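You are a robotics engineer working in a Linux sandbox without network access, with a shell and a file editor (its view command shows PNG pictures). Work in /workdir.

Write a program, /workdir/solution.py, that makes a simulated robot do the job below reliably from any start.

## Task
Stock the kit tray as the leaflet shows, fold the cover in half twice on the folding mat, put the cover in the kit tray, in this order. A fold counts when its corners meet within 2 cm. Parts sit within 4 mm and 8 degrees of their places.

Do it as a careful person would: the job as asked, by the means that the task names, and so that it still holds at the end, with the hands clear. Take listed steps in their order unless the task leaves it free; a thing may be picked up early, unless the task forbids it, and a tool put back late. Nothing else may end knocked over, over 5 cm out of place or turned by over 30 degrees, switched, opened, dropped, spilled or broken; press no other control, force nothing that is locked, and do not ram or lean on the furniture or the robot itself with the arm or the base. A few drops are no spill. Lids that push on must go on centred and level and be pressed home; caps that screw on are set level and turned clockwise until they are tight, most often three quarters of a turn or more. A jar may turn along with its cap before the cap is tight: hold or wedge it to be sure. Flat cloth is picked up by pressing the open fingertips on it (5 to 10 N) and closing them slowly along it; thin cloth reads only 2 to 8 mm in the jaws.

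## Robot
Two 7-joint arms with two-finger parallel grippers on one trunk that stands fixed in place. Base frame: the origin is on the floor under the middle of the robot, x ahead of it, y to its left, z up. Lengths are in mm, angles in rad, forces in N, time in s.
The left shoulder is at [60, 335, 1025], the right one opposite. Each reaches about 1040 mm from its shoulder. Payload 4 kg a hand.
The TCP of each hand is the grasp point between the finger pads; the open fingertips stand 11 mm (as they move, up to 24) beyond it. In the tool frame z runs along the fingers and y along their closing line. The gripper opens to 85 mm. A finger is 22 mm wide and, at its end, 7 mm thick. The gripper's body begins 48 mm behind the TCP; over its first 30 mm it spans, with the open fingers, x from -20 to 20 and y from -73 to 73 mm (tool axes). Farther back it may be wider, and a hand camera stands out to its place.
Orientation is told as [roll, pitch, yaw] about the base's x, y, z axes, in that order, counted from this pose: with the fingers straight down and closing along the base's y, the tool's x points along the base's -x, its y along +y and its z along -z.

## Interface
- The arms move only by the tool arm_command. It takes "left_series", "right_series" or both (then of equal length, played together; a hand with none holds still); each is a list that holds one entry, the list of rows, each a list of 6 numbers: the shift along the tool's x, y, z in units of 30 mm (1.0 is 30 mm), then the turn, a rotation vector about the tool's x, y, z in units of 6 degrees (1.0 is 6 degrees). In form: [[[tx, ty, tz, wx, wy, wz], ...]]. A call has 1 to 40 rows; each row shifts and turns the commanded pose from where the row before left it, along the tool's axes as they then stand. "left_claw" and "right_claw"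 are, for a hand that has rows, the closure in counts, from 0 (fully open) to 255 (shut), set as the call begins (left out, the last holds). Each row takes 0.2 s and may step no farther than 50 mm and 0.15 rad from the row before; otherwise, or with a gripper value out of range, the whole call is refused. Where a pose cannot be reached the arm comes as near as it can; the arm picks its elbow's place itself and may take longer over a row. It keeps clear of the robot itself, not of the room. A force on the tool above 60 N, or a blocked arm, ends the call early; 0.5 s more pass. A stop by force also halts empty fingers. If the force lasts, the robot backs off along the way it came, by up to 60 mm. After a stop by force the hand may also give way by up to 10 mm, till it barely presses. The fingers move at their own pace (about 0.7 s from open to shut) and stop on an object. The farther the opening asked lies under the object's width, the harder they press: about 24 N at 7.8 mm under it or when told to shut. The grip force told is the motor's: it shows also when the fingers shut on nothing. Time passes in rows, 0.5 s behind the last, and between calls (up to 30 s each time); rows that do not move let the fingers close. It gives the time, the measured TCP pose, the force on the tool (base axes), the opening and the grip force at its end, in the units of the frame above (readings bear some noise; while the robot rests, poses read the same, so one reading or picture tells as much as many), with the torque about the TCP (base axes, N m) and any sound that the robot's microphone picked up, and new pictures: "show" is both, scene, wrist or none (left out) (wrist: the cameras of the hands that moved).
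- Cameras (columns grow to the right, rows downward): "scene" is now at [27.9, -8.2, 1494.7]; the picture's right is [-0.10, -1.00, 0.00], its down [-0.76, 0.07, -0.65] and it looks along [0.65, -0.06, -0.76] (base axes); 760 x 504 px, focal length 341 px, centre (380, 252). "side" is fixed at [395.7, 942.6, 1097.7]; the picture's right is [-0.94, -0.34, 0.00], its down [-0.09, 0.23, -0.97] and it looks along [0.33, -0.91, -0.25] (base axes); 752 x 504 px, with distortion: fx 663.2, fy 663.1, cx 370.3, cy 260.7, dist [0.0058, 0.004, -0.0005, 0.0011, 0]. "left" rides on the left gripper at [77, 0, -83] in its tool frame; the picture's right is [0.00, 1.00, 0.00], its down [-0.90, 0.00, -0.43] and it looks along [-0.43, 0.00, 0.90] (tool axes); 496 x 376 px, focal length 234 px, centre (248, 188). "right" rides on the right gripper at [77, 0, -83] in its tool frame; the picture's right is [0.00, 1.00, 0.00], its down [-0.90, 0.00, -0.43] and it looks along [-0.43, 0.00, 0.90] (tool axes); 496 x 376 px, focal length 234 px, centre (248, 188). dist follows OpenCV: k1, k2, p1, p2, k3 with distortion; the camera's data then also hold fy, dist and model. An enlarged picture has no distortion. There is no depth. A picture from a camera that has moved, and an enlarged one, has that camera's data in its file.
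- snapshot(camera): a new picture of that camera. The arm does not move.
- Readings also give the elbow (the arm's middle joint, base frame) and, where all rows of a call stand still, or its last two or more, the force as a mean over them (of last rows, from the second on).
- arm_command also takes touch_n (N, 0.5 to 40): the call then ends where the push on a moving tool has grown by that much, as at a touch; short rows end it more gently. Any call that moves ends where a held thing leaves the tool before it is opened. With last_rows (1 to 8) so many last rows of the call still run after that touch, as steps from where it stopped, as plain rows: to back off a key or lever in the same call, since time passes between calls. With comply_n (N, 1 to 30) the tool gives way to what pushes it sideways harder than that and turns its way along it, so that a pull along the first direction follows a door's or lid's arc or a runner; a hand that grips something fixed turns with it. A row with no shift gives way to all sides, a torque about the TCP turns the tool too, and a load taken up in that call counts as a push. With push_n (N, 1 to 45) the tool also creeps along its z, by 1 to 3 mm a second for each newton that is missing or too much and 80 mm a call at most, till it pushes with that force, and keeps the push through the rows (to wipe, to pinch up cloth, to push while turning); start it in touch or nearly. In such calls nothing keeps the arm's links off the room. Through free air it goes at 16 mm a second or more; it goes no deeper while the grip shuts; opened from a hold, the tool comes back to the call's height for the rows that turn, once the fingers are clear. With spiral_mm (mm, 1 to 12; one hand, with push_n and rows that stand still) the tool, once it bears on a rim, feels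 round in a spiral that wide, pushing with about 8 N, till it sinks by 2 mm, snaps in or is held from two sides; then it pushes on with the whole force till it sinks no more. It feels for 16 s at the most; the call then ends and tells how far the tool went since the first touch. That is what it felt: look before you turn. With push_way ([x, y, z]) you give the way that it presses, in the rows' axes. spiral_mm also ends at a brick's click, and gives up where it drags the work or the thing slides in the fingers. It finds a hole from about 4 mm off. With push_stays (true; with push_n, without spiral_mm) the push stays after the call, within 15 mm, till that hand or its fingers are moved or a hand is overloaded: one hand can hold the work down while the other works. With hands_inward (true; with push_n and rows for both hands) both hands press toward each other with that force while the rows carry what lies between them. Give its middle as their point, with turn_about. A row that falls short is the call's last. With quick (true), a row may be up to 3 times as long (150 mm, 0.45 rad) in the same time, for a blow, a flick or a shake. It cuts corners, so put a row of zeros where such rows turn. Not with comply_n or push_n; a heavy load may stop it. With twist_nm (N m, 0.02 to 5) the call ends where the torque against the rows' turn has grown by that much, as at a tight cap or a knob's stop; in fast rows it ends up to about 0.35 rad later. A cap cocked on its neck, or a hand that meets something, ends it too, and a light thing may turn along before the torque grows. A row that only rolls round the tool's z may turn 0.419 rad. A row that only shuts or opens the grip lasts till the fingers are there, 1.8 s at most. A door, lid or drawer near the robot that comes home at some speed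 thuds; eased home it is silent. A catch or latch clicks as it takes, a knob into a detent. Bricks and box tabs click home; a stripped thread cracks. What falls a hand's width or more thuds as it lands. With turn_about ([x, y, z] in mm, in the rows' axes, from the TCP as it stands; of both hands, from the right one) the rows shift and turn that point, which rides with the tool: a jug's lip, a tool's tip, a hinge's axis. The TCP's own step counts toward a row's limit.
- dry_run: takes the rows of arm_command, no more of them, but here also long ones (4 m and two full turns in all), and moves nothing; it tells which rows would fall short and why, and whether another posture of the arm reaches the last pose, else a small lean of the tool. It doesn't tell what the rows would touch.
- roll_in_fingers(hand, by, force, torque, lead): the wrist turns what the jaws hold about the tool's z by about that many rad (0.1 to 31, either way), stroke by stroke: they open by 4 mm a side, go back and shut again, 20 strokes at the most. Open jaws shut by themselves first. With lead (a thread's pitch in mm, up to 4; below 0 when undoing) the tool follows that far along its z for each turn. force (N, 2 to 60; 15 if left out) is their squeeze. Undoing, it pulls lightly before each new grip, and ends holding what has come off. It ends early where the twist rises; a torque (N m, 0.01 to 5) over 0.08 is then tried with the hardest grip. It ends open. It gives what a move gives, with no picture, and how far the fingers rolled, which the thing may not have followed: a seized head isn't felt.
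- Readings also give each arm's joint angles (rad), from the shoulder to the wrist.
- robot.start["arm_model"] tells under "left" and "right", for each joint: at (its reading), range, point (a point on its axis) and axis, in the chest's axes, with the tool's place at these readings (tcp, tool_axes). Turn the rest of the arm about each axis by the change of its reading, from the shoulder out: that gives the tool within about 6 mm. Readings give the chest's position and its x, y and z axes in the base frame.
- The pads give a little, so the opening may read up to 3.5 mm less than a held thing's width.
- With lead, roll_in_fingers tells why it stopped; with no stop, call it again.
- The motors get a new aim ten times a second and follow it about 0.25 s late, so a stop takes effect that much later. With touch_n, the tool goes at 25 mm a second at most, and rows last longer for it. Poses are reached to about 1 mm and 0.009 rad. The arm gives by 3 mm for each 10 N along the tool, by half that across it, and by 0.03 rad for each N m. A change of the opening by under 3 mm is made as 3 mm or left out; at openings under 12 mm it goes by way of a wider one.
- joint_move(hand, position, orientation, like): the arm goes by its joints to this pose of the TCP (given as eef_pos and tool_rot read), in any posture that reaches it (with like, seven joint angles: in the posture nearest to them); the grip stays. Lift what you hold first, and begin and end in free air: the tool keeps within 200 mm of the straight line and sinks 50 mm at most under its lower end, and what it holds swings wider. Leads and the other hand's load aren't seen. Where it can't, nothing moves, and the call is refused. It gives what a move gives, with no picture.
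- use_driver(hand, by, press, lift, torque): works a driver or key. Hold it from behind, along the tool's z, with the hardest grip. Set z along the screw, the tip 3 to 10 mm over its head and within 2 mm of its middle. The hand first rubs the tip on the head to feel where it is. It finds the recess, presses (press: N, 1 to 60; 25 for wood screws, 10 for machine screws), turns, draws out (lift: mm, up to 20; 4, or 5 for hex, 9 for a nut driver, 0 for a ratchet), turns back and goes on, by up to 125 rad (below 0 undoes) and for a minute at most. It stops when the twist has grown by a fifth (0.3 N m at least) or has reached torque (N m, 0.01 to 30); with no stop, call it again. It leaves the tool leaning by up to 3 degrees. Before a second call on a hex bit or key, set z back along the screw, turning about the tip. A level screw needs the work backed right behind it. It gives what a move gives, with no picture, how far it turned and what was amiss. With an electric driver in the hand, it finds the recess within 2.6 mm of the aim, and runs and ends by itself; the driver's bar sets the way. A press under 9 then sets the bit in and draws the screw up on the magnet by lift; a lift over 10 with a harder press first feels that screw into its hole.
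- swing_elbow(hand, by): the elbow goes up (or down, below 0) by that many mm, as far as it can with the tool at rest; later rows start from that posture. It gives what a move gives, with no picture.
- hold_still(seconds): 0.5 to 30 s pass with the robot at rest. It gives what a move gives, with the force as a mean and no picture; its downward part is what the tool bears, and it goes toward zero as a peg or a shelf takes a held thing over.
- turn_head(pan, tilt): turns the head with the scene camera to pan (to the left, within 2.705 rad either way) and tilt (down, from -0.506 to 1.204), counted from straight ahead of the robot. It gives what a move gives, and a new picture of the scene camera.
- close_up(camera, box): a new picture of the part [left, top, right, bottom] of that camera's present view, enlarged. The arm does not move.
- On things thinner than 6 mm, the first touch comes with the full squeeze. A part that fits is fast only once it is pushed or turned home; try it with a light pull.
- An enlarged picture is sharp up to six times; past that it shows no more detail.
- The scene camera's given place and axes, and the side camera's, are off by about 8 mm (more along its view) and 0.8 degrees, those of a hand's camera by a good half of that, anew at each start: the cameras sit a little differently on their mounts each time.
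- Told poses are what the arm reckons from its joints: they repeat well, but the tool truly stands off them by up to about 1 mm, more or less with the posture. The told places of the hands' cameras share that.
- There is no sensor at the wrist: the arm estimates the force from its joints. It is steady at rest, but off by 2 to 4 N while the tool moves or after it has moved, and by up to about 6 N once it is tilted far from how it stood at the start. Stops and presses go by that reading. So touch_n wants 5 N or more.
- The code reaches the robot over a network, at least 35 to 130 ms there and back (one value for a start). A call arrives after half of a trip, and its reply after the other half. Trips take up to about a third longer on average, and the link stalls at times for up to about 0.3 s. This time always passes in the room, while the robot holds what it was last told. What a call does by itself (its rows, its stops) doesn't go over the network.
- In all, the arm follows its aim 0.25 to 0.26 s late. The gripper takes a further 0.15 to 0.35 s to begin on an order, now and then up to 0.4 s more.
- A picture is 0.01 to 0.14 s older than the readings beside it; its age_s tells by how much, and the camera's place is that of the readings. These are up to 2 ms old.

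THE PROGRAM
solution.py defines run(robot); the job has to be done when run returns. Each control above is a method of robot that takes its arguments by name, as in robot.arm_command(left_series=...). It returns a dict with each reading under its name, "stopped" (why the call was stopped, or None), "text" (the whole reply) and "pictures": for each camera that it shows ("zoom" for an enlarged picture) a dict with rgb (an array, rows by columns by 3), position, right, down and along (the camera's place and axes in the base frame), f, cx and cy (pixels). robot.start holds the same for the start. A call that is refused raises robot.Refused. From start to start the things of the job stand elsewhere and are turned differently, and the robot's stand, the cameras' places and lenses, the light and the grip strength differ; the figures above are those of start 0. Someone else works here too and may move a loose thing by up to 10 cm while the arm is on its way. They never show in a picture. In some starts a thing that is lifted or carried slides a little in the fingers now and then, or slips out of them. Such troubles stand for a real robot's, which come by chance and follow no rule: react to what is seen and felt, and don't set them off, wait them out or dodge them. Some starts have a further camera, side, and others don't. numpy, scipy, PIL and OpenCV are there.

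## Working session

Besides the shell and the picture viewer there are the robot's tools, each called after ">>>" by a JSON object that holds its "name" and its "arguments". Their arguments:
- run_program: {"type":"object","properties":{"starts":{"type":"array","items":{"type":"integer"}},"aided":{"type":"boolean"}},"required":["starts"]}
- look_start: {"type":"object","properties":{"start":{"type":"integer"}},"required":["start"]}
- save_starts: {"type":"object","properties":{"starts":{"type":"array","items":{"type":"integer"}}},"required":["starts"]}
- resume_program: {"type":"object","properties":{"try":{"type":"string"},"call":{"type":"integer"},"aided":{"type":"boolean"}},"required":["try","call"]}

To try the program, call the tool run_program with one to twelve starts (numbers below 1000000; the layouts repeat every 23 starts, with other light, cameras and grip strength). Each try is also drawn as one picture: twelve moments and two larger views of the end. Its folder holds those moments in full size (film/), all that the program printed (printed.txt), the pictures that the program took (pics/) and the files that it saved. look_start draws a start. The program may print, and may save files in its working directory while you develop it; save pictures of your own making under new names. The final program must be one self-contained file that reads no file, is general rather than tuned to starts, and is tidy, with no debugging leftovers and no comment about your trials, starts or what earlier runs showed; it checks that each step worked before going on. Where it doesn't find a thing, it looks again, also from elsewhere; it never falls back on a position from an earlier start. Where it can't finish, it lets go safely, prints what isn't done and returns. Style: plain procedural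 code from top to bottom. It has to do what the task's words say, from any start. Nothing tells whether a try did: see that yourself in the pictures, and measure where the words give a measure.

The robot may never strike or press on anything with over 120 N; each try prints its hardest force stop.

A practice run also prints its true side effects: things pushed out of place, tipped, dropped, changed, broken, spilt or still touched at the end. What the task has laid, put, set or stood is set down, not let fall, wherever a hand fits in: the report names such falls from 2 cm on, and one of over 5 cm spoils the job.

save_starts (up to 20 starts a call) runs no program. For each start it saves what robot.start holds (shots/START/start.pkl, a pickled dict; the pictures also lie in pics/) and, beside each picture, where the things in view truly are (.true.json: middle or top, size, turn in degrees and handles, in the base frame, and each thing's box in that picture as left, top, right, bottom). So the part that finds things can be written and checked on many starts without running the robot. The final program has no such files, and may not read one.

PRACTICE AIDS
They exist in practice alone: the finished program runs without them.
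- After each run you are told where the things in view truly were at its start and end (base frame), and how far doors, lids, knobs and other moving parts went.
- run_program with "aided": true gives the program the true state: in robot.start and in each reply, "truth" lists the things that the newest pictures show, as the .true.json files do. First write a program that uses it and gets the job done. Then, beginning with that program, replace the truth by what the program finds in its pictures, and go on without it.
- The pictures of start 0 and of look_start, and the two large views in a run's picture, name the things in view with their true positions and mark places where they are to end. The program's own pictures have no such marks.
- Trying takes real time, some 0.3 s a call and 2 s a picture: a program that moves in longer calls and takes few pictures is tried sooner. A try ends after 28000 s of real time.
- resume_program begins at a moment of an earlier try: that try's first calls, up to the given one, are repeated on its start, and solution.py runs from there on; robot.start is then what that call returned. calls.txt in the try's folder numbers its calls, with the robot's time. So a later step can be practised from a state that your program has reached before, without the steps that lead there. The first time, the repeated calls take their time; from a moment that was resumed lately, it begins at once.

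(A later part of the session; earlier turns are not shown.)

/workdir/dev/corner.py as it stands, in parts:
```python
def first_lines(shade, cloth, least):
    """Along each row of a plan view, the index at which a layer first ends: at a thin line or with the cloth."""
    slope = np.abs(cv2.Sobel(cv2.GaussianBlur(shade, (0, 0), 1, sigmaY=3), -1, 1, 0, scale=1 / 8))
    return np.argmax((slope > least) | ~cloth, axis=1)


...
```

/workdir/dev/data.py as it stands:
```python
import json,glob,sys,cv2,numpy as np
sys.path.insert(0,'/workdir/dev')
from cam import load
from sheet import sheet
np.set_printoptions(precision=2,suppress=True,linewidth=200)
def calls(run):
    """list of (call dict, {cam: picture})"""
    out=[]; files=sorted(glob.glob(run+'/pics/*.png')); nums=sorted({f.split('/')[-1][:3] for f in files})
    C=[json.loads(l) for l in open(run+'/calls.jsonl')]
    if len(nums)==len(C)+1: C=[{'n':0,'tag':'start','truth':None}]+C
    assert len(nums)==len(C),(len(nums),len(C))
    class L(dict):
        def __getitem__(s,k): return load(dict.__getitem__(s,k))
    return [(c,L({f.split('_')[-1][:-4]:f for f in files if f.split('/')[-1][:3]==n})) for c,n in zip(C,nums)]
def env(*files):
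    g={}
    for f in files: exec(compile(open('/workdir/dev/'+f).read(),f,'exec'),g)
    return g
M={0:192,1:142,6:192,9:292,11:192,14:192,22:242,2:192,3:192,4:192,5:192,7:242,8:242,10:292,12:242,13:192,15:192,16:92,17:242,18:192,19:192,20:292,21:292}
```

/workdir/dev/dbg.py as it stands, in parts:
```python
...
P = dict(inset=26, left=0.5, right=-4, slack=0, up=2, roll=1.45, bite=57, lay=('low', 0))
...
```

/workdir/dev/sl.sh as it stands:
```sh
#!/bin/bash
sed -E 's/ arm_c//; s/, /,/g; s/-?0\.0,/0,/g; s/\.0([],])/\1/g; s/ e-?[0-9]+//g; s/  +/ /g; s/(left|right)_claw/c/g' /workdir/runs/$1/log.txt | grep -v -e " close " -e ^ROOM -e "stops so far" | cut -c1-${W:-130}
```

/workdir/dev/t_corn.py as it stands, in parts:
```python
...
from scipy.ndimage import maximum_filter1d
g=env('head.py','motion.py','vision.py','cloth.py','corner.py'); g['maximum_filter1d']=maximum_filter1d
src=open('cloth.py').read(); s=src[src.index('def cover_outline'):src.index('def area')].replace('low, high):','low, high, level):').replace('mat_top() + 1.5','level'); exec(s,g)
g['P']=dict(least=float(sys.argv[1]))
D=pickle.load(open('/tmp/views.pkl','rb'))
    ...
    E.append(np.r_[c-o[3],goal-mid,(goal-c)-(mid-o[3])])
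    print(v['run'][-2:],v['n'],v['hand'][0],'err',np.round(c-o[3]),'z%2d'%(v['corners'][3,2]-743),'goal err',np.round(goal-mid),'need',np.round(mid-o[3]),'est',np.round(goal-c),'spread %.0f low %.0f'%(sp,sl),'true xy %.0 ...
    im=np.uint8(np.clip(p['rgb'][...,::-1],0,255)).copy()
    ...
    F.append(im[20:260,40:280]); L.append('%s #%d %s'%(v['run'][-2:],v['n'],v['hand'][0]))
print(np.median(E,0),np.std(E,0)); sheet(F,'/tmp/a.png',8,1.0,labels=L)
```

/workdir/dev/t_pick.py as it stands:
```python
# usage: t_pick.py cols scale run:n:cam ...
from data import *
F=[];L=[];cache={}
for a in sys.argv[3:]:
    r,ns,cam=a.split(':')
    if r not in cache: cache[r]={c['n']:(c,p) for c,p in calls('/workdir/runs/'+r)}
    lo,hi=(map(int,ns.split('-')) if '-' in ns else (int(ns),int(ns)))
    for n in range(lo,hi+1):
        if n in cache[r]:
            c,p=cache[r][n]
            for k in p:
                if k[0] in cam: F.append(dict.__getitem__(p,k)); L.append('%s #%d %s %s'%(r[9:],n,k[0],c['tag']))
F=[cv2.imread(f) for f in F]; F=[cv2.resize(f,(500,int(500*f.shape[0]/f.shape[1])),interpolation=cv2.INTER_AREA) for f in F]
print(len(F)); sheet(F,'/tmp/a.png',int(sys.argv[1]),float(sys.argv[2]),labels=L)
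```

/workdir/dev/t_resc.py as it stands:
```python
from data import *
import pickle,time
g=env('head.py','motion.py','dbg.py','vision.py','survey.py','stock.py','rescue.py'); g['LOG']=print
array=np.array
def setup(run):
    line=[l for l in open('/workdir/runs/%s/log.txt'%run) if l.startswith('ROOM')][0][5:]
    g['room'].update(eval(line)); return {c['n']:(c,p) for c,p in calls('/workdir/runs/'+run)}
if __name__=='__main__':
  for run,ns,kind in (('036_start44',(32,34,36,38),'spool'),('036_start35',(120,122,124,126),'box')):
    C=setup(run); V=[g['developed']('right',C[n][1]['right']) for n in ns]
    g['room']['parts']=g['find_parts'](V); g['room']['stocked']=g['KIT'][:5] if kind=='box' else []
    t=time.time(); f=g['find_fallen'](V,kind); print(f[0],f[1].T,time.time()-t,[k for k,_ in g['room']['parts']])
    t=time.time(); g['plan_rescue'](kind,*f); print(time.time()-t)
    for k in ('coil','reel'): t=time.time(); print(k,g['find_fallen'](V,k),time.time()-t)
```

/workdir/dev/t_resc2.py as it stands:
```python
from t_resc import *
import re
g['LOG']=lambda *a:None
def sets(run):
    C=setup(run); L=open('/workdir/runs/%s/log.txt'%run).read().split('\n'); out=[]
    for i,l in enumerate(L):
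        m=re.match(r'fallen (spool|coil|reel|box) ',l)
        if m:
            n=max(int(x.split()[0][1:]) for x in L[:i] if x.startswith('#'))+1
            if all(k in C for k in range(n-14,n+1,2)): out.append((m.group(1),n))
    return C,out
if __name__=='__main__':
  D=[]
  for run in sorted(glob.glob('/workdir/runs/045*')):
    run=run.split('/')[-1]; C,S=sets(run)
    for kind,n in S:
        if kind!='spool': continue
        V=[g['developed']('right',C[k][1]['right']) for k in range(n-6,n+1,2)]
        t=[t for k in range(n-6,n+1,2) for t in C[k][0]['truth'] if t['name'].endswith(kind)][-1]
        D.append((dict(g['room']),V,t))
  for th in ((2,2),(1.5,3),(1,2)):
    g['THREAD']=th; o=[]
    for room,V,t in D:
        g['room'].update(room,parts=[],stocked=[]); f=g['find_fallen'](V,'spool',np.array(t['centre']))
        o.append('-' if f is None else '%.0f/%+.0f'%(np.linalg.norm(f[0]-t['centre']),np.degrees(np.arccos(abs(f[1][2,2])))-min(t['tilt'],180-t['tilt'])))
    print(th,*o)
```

View /tmp/a.png

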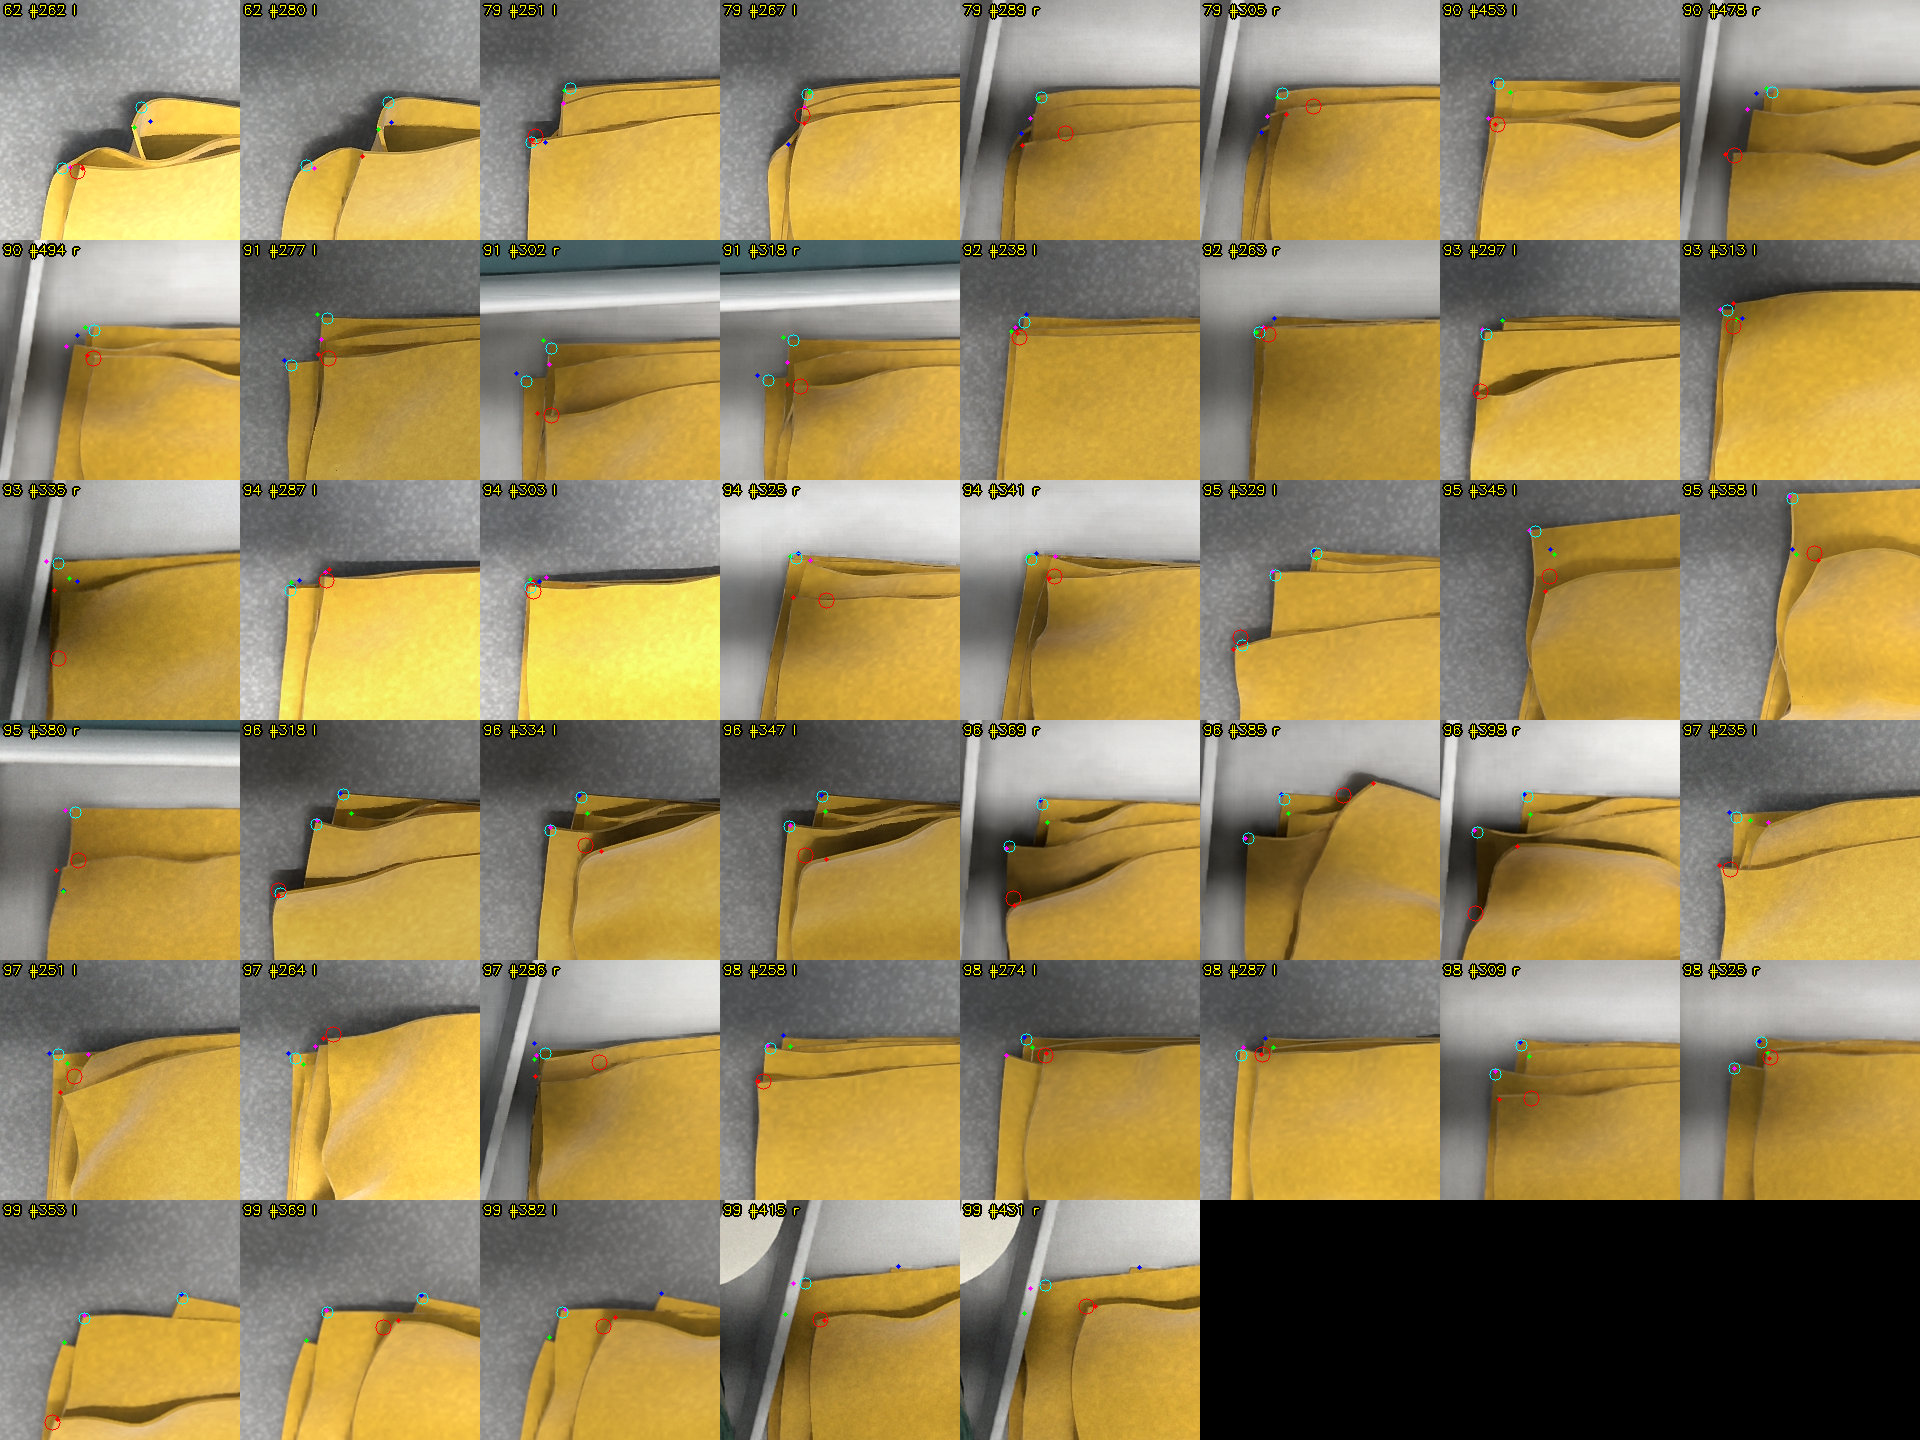

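```bash
cd /workdir/dev; python - <<'EOF'
s=open('corner.py').read()
s=s.replace('''    slope = np.abs(cv2.Sobel(cv2.GaussianBlur(shade, (0, 0), 1, sigmaY=3), -1, 1, 0, scale=1 / 8))
    return np.argmax((slope > least) | ~cloth, axis=1)''','''    shade = cv2.GaussianBlur(shade, (0, 0), P['s0'], sigmaY=P['sy'])
    sharp = np.abs(shade - cv2.GaussianBlur(shade, (0, 1), P['s1']))
    P['noise'] = np.median(sharp)
    return np.argmax((sharp > least + P['k'] * np.median(sharp)) | ~cloth, axis=1)''')
open('corner.py','w').write(s)
s=open('t_corn.py').read()
s=s.replace("g['P']=dict(least=float(sys.argv[1]))","g['P']=dict(least=0.01,k=3,s0=0.8,sy=3,s1=2); g['P'].update(eval('dict(%s)'%sys.argv[1])); V_=len(sys.argv)>2")
s=s.replace("    print(v['run'][-2:]","    V_ and print('n%.4f'%g['P']['noise'],v['run'][-2:]").replace("print(np.median(E,0),np.std(E,0));","E=np.array(E); R=np.abs(E-np.median(E,0)); print(sys.argv[1],np.median(E,0)[:2],R.mean(0)[:2],(R[:,:2]>6).sum(0));")
open('t_corn.py','w').write(s)
EOF
for a in least=0.01,k=3 least=0.005,k=3 least=0.002,k=4 least=0.002,k=6 least=0.015,k=2 least=0.005,k=5 least=0.005,k=3,sy=5 least=0.005,k=3,sy=2 least=0.005,k=3,s1=1.2  least=0.005,k=4,s1=3; do python t_corn.py $a; done
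```

```text
least=0.01,k=3 [ 1.43 -1.75] [1.64 2.55] [1 3]
least=0.005,k=3 [ 1.78 -1.95] [1.88 3.52] [2 6]
least=0.002,k=4 [ 1.81 -1.95] [1.68 2.5 ] [1 5]
least=0.002,k=6 [ 1.43 -1.7 ] [1.61 2.54] [1 3]
least=0.015,k=2 [ 1.43 -1.75] [1.64 2.54] [1 3]
least=0.005,k=5 [ 1.43 -1.7 ] [1.61 2.54] [1 3]
least=0.005,k=3,sy=5 [ 1.81 -1.95] [1.86 3.51] [2 5]
least=0.005,k=3,sy=2 [ 1.75 -1.95] [1.69 2.47] [1 4]
least=0.005,k=3,s1=1.2 [ 1.22 -1.55] [1.63 2.53] [1 4]
least=0.005,k=4,s1=3 [ 1.75 -1.95] [1.84 3.59] [2 4]
```

```bash
cd /workdir/dev; python t_corn.py least=0.008,k=4 v | cut -c1-130
```

```text
n0.0030 62 262 l err [ 1. -8.] z20 goal err [-4.  1.] need [12.  3.] est [ 7. 13.] spread 32 low 32 true xy 30 low 30 3d 32 2
n0.0041 62 280 l err [ 3. -7.] z22 goal err [-3.  3.] need [ 1. -2.] est [-5.  8.] spread 33 low 33 true xy 29 low 29 3d 30 2
n0.0030 79 251 l err [1. 0.] z11 goal err [ 3. 10.] need [7. 7.] est [ 9. 17.] spread 21 low 0 true xy 18 low 18 3d 19 2
n0.0040 79 267 l err [ 1. -0.] z16 goal err [2. 9.] need [-0. -1.] est [0. 8.] spread 8 low 0 true xy 19 low 19 3d 19 1
n0.0042 79 289 r err [2. 1.] z16 goal err [3. 7.] need [3. 8.] est [ 4. 14.] spread 15 low 0 true xy 15 low 14 3d 16 1
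n0.0048 79 305 r err [ 1. -1.] z18 goal err [3. 8.] need [-3. -4.] est [-1.  5.] spread 5 low 0 true xy 14 low 14 3d 15 1
n0.0035 90 453 l err [ 2. -2.] z13 goal err [-3.  9.] need [3. 3.] est [-1. 15.] spread 15 low 0 true xy 11 low 11 3d 16 1
n0.0031 90 478 r err [ 4. -2.] z14 goal err [3. 5.] need [10. 15.] est [10. 22.] spread 24 low 0 true xy 22 low 8 3d 25 1
n0.0036 90 494 r err [ 3. -2.] z15 goal err [4. 5.] need [-2.  2.] est [-1.  9.] spread 9 low 0 true xy 8 low 8 3d 14 1
n0.0047 91 277 l err [ 4. -2.] z12 goal err [-0.  3.] need [-3.  1.] est [-7.  6.] spread 19 low 19 true xy 19 low 19 3d 19 2
n0.0021 91 302 r err [ 6. -2.] z15 goal err [0. 1.] need [-1. 14.] est [-6. 17.] spread 23 low 14 true xy 21 low 15 3d 23 2
n0.0022 91 318 r err [ 5. -3.] z17 goal err [1. 3.] need [-2.  3.] est [-7.  9.] spread 16 low 15 true xy 16 low 16 3d 17 2
n0.0041 92 238 l err [ 0. -0.] z 6 goal err [-0.  3.] need [1. 2.] est [1. 5.] spread 5 low 0 true xy 7 low 7 3d 8 1
n0.0038 92 263 r err [0. 0.] z 8 goal err [-3.  1.] need [ 1. -1.] est [-3. -1.] spread 3 low 0 true xy 7 low 7 3d 7 1
n0.0032 93 297 l err [0. 4.] z 5 goal err [-3. -1.] need [ 4. 24.] est [ 0. 20.] spread 20 low 0 true xy 26 low 7 3d 26 1
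n0.0042 93 313 l err [-1.  4.] z 2 goal err [-3.  5.] need [-0. -4.] est [-3. -4.] spread 5 low 0 true xy 9 low 9 3d 9 1
n0.0056 93 335 r err [2. 3.] z 7 goal err [-3.  6.] need [3. 5.] est [-3.  8.] spread 9 low 0 true xy 14 low 14 3d 14 1
n0.0037 94 287 l err [ 0. -5.] z11 goal err [-7. -2.] need [-4. -7.] est [-11.  -3.] spread 12 low 0 true xy 13 low 11 3d 16 1
n0.0025 94 303 l err [ 1. -3.] z 7 goal err [-4.  0.] need [ 3. -2.] est [-2.  1.] spread 2 low 0 true xy 5 low 5 3d 8 1
n0.0023 94 325 r err [ 1. -2.] z12 goal err [-2.  2.] need [ 2. 11.] est [-1. 15.] spread 15 low 0 true xy 12 low 6 3d 15 1
n0.0025 94 341 r err [ 3. -3.] z16 goal err [-4.  1.] need [-0.  3.] est [-8.  7.] spread 10 low 0 true xy 8 low 8 3d 14 1
n0.0029 95 329 l err [2. 5.] z 8 goal err [-1.  2.] need [18. 29.] est [15. 26.] spread 38 low 14 true xy 40 low 15 3d 41 3
n0.0042 95 345 l err [3. 1.] z19 goal err [-4.  6.] need [ 2. 10.] est [-6. 15.] spread 16 low 0 true xy 15 low 13 3d 21 1
n0.0052 95 358 l err [ 2. -2.] z20 goal err [-3. 11.] need [-4.  5.] est [-9. 17.] spread 20 low 0 true xy 20 low 20 3d 23 1
n0.0041 95 380 r err [3. 3.] z14 goal err [-0. 18.] need [5. 1.] est [ 1. 17.] spread 17 low 0 true xy 31 low 31 3d 31 1
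n0.0025 96 318 l err [ 1. -1.] z13 goal err [-2.  1.] need [17. 28.] est [13. 29.] spread 39 low 13 true xy 36 low 13 3d 39 3
n0.0040 96 334 l err [ 0. -5.] z24 goal err [-2. -0.] need [-6.  6.] est [-8. 11.] spread 17 low 14 true xy 14 low 14 3d 26 2
n0.0038 96 347 l err [-1. -8.] z25 goal err [-2.  1.] need [-1.  8.] est [-2. 16.] spread 21 low 14 true xy 13 low 13 3d 27 2
n0.0035 96 369 r err [ 2. -3.] z21 goal err [-1.  0.] need [ 5. 22.] est [ 1. 26.] spread 34 low 17 true xy 30 low 17 3d 35 2
n0.0057 96 385 r err [-5. -7.] z18 goal err [-1. -0.] need [-27. -15.] est [-23.  -8.] spread 31 low 17 true xy 40 low 16 3d 40 2
n0.0056 96 398 r err [-2. -8.] z24 goal err [-1.  1.] need [-1.  3.] est [ 0. 13.] spread 20 low 19 true xy 19 low 19 3d 24 2
n0.0038 97 235 l err [3. 1.] z 5 goal err [-4.  1.] need [ 7. 18.] est [ 0. 18.] spread 18 low 0 true xy 24 low 9 3d 28 1
n0.0045 97 251 l err [2. 4.] z11 goal err [-3.  2.] need [ 2. 11.] est [-3.  9.] spread 9 low 0 true xy 17 low 11 3d 21 1
n0.0050 97 264 l err [ 4. -0.] z14 goal err [-2.  0.] need [-5. -8.] est [-11.  -8.] spread 14 low 0 true xy 14 low 11 3d 19 1
n0.0040 97 286 r err [ 4. -1.] z13 goal err [2. 3.] need [0. 5.] est [-2.  8.] spread 8 low 0 true xy 8 low 7 3d 14 1
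n0.0029 98 258 l err [ 3. -1.] z 9 goal err [-4.  0.] need [ 7. 11.] est [ 1. 11.] spread 11 low 0 true xy 15 low 7 3d 17 1
n0.0042 98 274 l err [ 3. -4.] z17 goal err [1. 5.] need [-5. -4.] est [-7.  5.] spread 9 low 0 true xy 11 low 9 3d 18 1
n0.0044 98 287 l err [ 2. -3.] z14 goal err [-7. -1.] need [ 2. -1.] est [-7.  0.] spread 7 low 0 true xy 9 low 9 3d 15 1
n0.0032 98 309 r err [ 1. -0.] z12 goal err [-3.  2.] need [ 5. 11.] est [ 1. 13.] spread 18 low 12 true xy 17 low 12 3d 20 2
n0.0032 98 325 r err [ 1. -1.] z13 goal err [-2.  3.] need [-4. -3.] est [-7.  0.] spread 12 low 12 true xy 12 low 12 3d 15 2
n0.0024 99 353 l err [-1. -3.] z11 goal err [-0.  8.] need [21. 33.] est [21. 43.] spread 59 low 31 true xy 57 low 41 3d 58 2
n0.0041 99 369 l err [-2. -5.] z14 goal err [0. 8.] need [-7. -5.] est [-4.  8.] spread 30 low 30 true xy 40 low 40 3d 40 2
n0.0041 99 382 l err [-2. -6.] z13 goal err [-17.   5.] need [ 1. -5.] est [-14.   5.] spread 15 low 0 true xy 39 low 39 3d 39 1
n0.0065 99 415 r err [-0. -1.] z14 goal err [-14.   5.] need [8. 6.] est [-6. 12.] spread 13 low 0 true xy 38 low 38 3d 38 1
n0.0062 99 431 r err [-1. -3.] z15 goal err [-14.   5.] need [-0.  0.] est [-14.   8.] spread 16 low 0 true xy 39 low 39 3d 39 1
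least=0.008,k=4 [ 1.43 -1.7 ] [1.6  2.53] [1 3]
```

```bash
cd /workdir; W=190 dev/sl.sh 050_start90 | sed -n '/^== reel -36.0 25/,/^== reel -36.0 25.0 3/p' | grep -v "cover" | cut -c1-190 | head -90
```

```text
== reel -36.0 25.0 0
plan ('reel',array([ 566.,-140., 0.])) [-2.36 0. 50. 68. ]
#175 243.7 11 c=0 |r [696.8,-285.3,901.2] r[0,0.3,-2.29] F[0.7,-0.7,-0.5] w84.6
tray [ 780.17 -247.58 0. ] [ 780.45 -247.19 0. ]
#177 246.0 8 c=51 |r [566.5,-139.3,840.9] r[0,0.01,-2.35] F[1,-1,1] w67.9
spot [ 566.59 -141.72 0. ]
#179 247.5 4 |r [566.2,-141.7,792.7] r[0,0,-2.36] F[1.3,0.6,1.3] w67.9
spot [ 566.48 -141.73 0. ]
#181 249.1 3 touch_n=8 |r [567.2,-141.6,771.3] r[0,0,-2.36] F[2,0,1.8] w67.9
#182 251.1 4 c=255 |r [567.4,-141.7,771.6] r[0,0,-2.35] F[1.5,0.1,1.5] w50.3
 inhand [-2.56 -0.82 18.61] [565,-143,753] tilt 0
 inhand [-2.56 -0.82 18.61] [565,-143,753] tilt 0
hold [-0.65 -0.65 5.76] level [-0.44 0.56 5.77] scale 1.000 squeeze 1.000 [6.24 6.22]
#185 253.5 11 |r [628.4,-233.6,831.6] r[0,0,-2.32] F[2.2,1.2,1] w30.8
 ! stopped in row 8 (right hand): the held thing left the tool; the commanded pose is now the measured one
 inhand [-26.04 47.94 6.77] [583,-194,765] tilt 90
#186 254.5 2 |r [628.4,-233.6,831.7] r[0,0,-2.32] F[1.6,0.8,0] w0.0
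#187 255.7 3 |r [628,-233.8,891.4] r[0,0.01,-2.32] F[1.4,0.5,-0.6] w0.0
#188 258.5 11 c=0 |r [506.1,-398,1040.2] r[0,0.3,3.14] F[2.2,-0.2,0.2] w85.0
#190 260.4 6 c=0 |r [505,-246.9,1040.4] r[0,0.3,-3.14] F[2.5,-0.9,0.3] w85.0
#192 262.5 7 c=0 |r [505.4,-77.9,1041.5] r[0,0.3,-3.14] F[2.2,-3,0.6] w85.0
#194 264.8 8 c=0 |r [650,-247.9,1041.1] r[0,0.3,-3.14] F[1.9,-0.4,0.1] w85.0
stray [ 663.67 -139.3 810.84] 2.53 []
stray [ 693.67 -283.3 770.84] 2.02 [None,None,None,[6.4,8.2]]
stray [ 693.67 -295.3 770.84] 1.87 [None,[4.9,7.9],None,[6.6,7.4]]
stray [ 677.67 -159.3 814.84] 1.85 [None,None,None,None]
stray [ 691.67 -271.3 774.84] 1.81 [None,None,None,[6.3,7.7]]
stray [ 683.67 -259.3 798.84] 1.55 [None,None,None,None]
stray [ 663.67 -281.3 766.84] 1.51 []
stray [ 675.67 -171.3 818.84] 1.43 [None,None,None,[7.9,7.8]]
stray [ 681.67 -303.3 798.84] 1.38 [[5.1,8.5],[7.2,8.3],None,None]
stray [ 695.67 -259.3 766.84] 1.33 [None,[3.5,7.4],[3.5,7.1],None]
stray [ 681.67 -279.3 802.84] 1.28 [None,[4.4,7.3],None]
stray [ 693.67 -161.3 770.84] 1.26 [None,[3.4,7.6],None,None]
stray [ 693.67 -307.3 770.84] 1.21 [[4.6,5],None,None,None]
stray [ 675.67 -291.3 818.84] 1.18 [None,None,None]
stray [ 693.67 -341.3 766.84] 1.14 [None,None,None,[4.4,7.5]]
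stray [ 631.67 -287.3 770.84] 1.13 [[6.9,8],[6.9,8.1],None,None]
stray [ 695.67 -247.3 766.84] 1.13 [None,None,None,None]
stray [ 673.67 -319.3 818.84] 1.11 [[6.7,8.1],None,None,None]
stray [ 691.67 -329.3 778.84] 1.09 [None,None,None,None]
stray [ 687.67 -173.3 786.84] 1.07 [[3.3,7.5],None,None,None]
stray [ 683.67 -247.3 798.84] 1.07 [None,None,None,None]
stray [ 693.67 -379.3 766.84] 1.06 [None,None,None,[6.7,5]]
stray [ 673.67 -147.3 766.84] 1.05 [None,None,None]
stray [ 691.67 -365.3 774.84] 1.03 [None,None,[7.8,4.9],None]
stray [ 631.67 -275.3 770.84] 1.01 [None,[6.8,7.8],None,None]
stray [ 607.67 -193.3 794.84] 0.99 [None,None,None,None]
stray [ 711.67 -113.3 766.84] 0.98 [None,None,None,[7.9,4.7]]
stray [ 673.67 -267.3 818.84] 0.97 [None,None,None]
stray [ 639.67 -147.3 806.84] 0.89 [None,None,None,None]
stray [ 607.67 -205.3 786.84] 0.86 [[5.7,8.5],None,None,None]
stray [ 633.67 -299.3 770.84] 0.84 [None,None,None,None]
stray [ 657.67 -161.3 806.84] 0.83 [None,None,None,None]
stray [ 633.67 -113.3 766.84] 0.82 [[6.9,8.3],None,None,None]
stray [ 641.67 -127.3 806.84] 0.82 [None,[8.3,4.1],None,None]
stray [ 693.67 -353.3 770.84] 0.81 [None,None,None,None]
stray [ 681.67 -351.3 798.84] 0.8 [None,None,None,None]
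stray [ 611.67 -181.3 766.84] 0.79 [None,None,[8,6.9],None]
stray [ 695.67 -235.3 766.84] 0.78 [[3.5,7.7],[3.5,7.1],[6.8,8.3],None]
stray [ 679.67 -331.3 806.84] 0.76 [None,None,None,None]
stray [ 633.67 -379.3 766.84] 0.75 [None,None,None,[4.6,8.1]]
stray [ 661.67 -315.3 782.84] 0.72 [None,None,[7.1,3.9],None]
stray [ 675.67 -237.3 818.84] 0.71 [[5.7,7.3],None,None,None]
stray [ 695.67 -137.3 766.84] 0.71 [[3.5,6.6],None,None,None]
stray [ 689.67 -119.3 782.84] 0.71 [None,[6.5,5.9],None,[8.1,4.6]]
stray [ 679.67 -183.3 810.84] 0.71 [None,None,None,None]
== reel -36.0 25.0 1
#196 267.9 2 |r [649.8,-247.6,1040.8] r[0,0.3,-3.14] F[1.8,-0.5,0.2] w85.0
#197 268.8 2 |r [649.8,-247.6,1040.8] r[0,0.3,-3.14] F[1.9,-0.4,0.2] w85.0
#198 271.0 8 c=0 |r [504.1,-396.5,990] r[-0.01,0.3,3.13] F[1.7,-1.6,-0.1] w85.0
#200 272.9 6 c=0 |r [504.9,-247.3,990.4] r[0,0.3,-3.14] F[1.2,-1.3,0.3] w85.0
#202 275.1 7 c=0 |r [504.7,-77.1,990.3] r[0,0.3,-3.14] F[1,-1.2,-0.3] w85.0
#204 277.4 8 c=0 |r [649.6,-248.2,990.9] r[0,0.3,3.14] F[0.5,1,-1.2] w85.0
stray [ 663.52 -139.28 806.84] 2.37 []
stray [ 693.52 -289.28 766.84] 2.13 [[4.8,8.2],None,[4.8,7.6],None]
stray [ 693.52 -275.28 766.84] 2.04 [None,None,None,None]
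stray [ 675.52 -161.28 810.84] 1.83 [None,None,[3.5,7.3],None]
stray [ 693.52 -301.28 766.84] 1.71 [None,None,None,None]
stray [ 691.52 -263.28 770.84] 1.66 [None,None,None,None]
stray [ 663.52 -281.28 766.84] 1.62 []
stray [ 681.52 -303.28 794.84] 1.52 [None,[3.6,7.8],None,None]
stray [ 679.52 -257.28 798.84] 1.51 [None,None,None,None]
stray [ 681.52 -273.28 794.84] 1.45 [None,None,None,None]
stray [ 681.52 -285.28 794.84] 1.35 [None,None,None,None]
stray [ 631.52 -287.28 766.84] 1.24 [None,None,None,[6.8,8.1]]
stray [ 671.52 -173.28 818.84] 1.23 [None,None,None,None]
stray [ 693.52 -325.28 766.84] 1.19 [[3.8,8.7],None,None,[4.1,5.1]]
stray [ 691.52 -165.28 774.84] 1.18 [[3.5,7.7],[3.9,8.1],[3.8,8.6],None]
stray [ 693.52 -343.28 766.84] 1.17 [None,[3.7,6.3],[3.9,7],None]
```

```bash
cd /workdir/dev; python t_pick.py 4 0.95 050_start90:189-205:r; cat t_resc3.py | head -50
```

```text
8
from t_resc2 import *
F=[];Ls=[]
def show(run,ns,kind,stocked,near=True):
    C=setup(run); V=[g['developed']('right',C[k][1]['right']) for k in ns]
    g['room']['stocked']=g['KIT'][:stocked]
    T={}
    for k in ns:
        for t in C[k][0]['truth']:
            if t['name'].split()[-1] in g['PARTS']: T[tuple(t['centre'])]=t
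    tray=g['room']['tray']
    g['room']['parts']=[(t['name'].split()[-1],np.r_[t['centre'][:2],0]) for t in T.values() if t['tilt']<5 and g['outside'](tray,g['TRAY_SIZE'],np.array(t['centre']))>0]
    t=max((t for t in T.values() if t['name'].endswith(kind)),key=lambda t:t['tilt'])
    out=[]; bo=g['body_outline']
    def spy(p,*a):
        o=bo(p,*a); out.append(o); return o
    g['body_outline']=spy; f=g['find_fallen'](V,kind,np.array(t['centre']) if near else None); g['body_outline']=bo
    print(run,kind,t['centre'],t['tilt'],f and (f[0],f[1][:,2]))
    for v,o in zip(V,out):
        im=np.ascontiguousarray(np.uint8(v['rgb'].clip(0,255))[...,::-1]); c=g['project'](v,np.array(t['centre'])).astype(int)
        if o is not None: cv2.polylines(im,[np.int32(o)],True,(255,0,255),1)
        im=cv2.getRectSubPix(im,(110,110),tuple(map(float,c))); F.append(cv2.resize(im,(165,165))); Ls.append('')
if __name__=='__main__':
  for run in ('045_start48','045_start49'):
    C,S=sets(run); n=S[0][1]; show(run,range(n-6,n+1,2),'spool',0)
  show('045_start48',(129,131,133,135),'coil',2,False); show('045_start48',(137,139,141,143),'coil',2)
  show('045_start49',(99,101,103,105),'coil',1,False); show('045_start62',(148,150,152,154),'coil',1,False)
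  sheet(F,'/tmp/a.png',8,1.0,labels=Ls)
```

View /tmp/a.png

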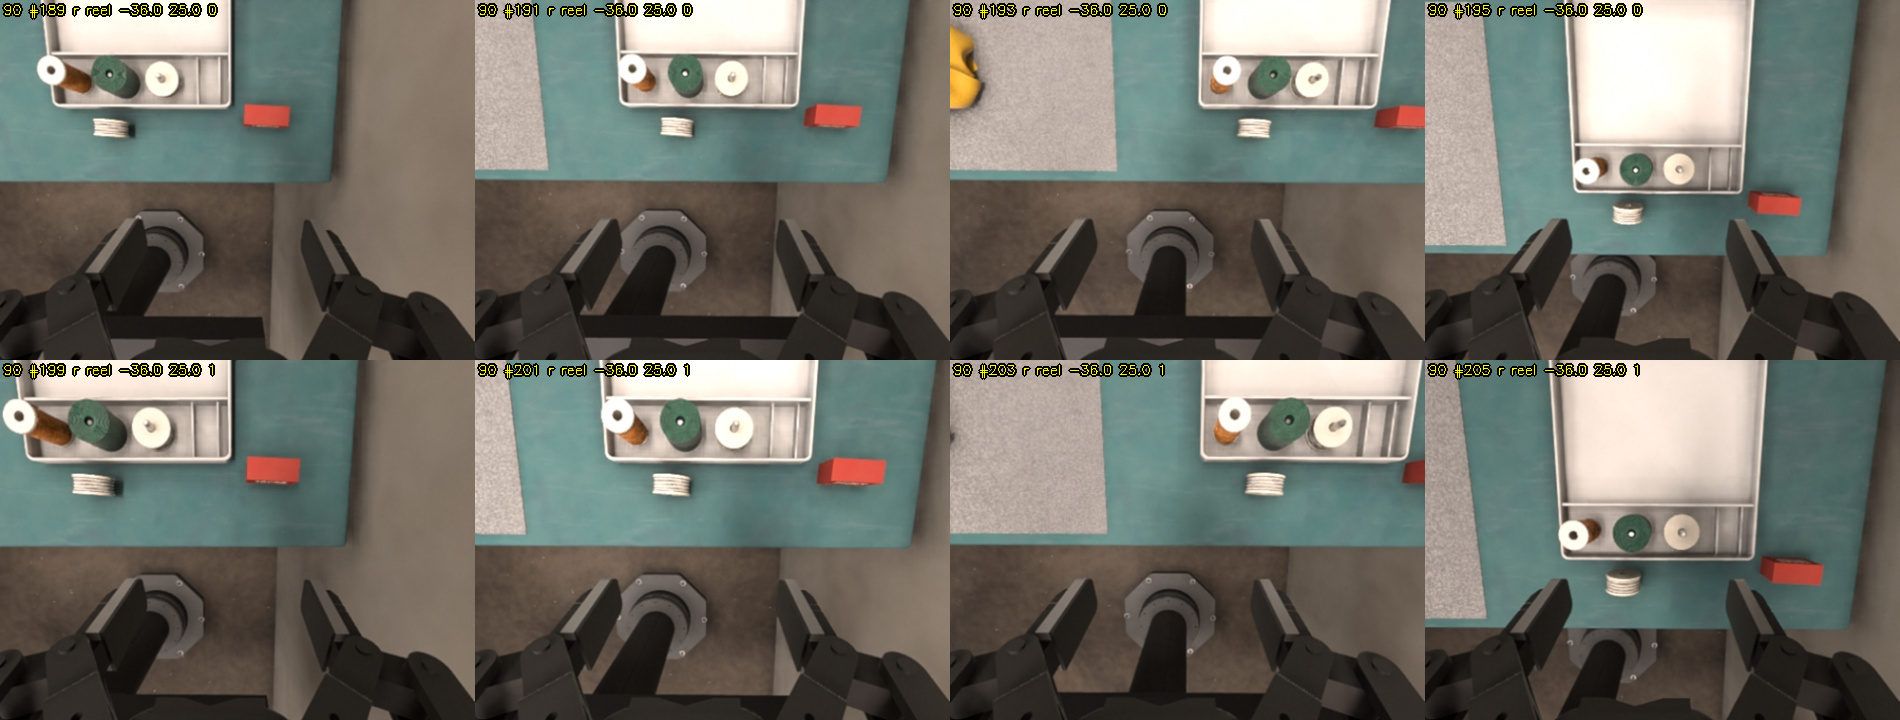

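```bash
cd /workdir/dev; cat t_resc2.py; for r in ../runs/047_* ../runs/045_* ../runs/050_*; do echo $r $(grep -c "^fallen fit" $r/log.txt) $(grep -c "^stray" $r/log.txt) $(grep "^C not done" $r/log.txt); done
```

```text
from t_resc import *
import re
g['LOG']=lambda *a:None
def sets(run):
    C=setup(run); L=open('/workdir/runs/%s/log.txt'%run).read().split('\n'); out=[]
    for i,l in enumerate(L):
        m=re.match(r'fallen (spool|coil|reel|box) ',l)
        if m:
            n=max(int(x.split()[0][1:]) for x in L[:i] if x.startswith('#'))+1
            if all(k in C for k in range(n-14,n+1,2)): out.append((m.group(1),n))
    return C,out
if __name__=='__main__':
  D=[]
  for run in sorted(glob.glob('/workdir/runs/045*')):
    run=run.split('/')[-1]; C,S=sets(run)
    for kind,n in S:
        if kind!='spool': continue
        V=[g['developed']('right',C[k][1]['right']) for k in range(n-6,n+1,2)]
        t=[t for k in range(n-6,n+1,2) for t in C[k][0]['truth'] if t['name'].endswith(kind)][-1]
        D.append((dict(g['room']),V,t))
  for th in ((2,2),(1.5,3),(1,2)):
    g['THREAD']=th; o=[]
    for room,V,t in D:
        g['room'].update(room,parts=[],stocked=[]); f=g['find_fallen'](V,'spool',np.array(t['centre']))
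        o.append('-' if f is None else '%.0f/%+.0f'%(np.linalg.norm(f[0]-t['centre']),np.degrees(np.arccos(abs(f[1][2,2])))-min(t['tilt'],180-t['tilt'])))
    print(th,*o)
../runs/047_start63 2 0 C not done the coil could not be put into the tray
../runs/047_start64 6 622 C not done the reel could not be put into the tray
../runs/047_start65 4 0 C not done the box could not be put into the tray C not done the cover could not be spread out
../runs/047_start66 0 339
../runs/047_start67 6 126
../runs/047_start68 2 1027 C not done the reel could not be put into the tray
../runs/047_start69 2 0
../runs/047_start70 1 757 C not done the reel could not be put into the tray
../runs/047_start71 0 0
../runs/047_start85 0 352 C not done the reel could not be put into the tray
../runs/045_start48 2 65 C not done the coil could not be put into the tray
../runs/045_start49 2 32 C not done the coil could not be put into the tray
../runs/045_start50 4 45 C not done the coil could not be put into the tray
../runs/045_start53 4 22 C not done the coil could not be put into the tray
../runs/045_start55 4 23 C not done the coil could not be put into the tray
../runs/045_start56 2 25 C not done the coil could not be put into the tray
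../runs/045_start57 0 19 C not done the coil could not be put into the tray
../runs/045_start62 6 28 C not done the coil could not be put into the tray
../runs/050_start62 0 0
../runs/050_start79 0 0
../runs/050_start90 4 487 C not done the reel could not be put into the tray
../runs/050_start91 0 0
../runs/050_start92 0 0
../runs/050_start93 0 0
../runs/050_start94 0 0
../runs/050_start95 0 0
../runs/050_start96 0 0
../runs/050_start97 0 0
../runs/050_start98 0 0
../runs/050_start99 0 0
```

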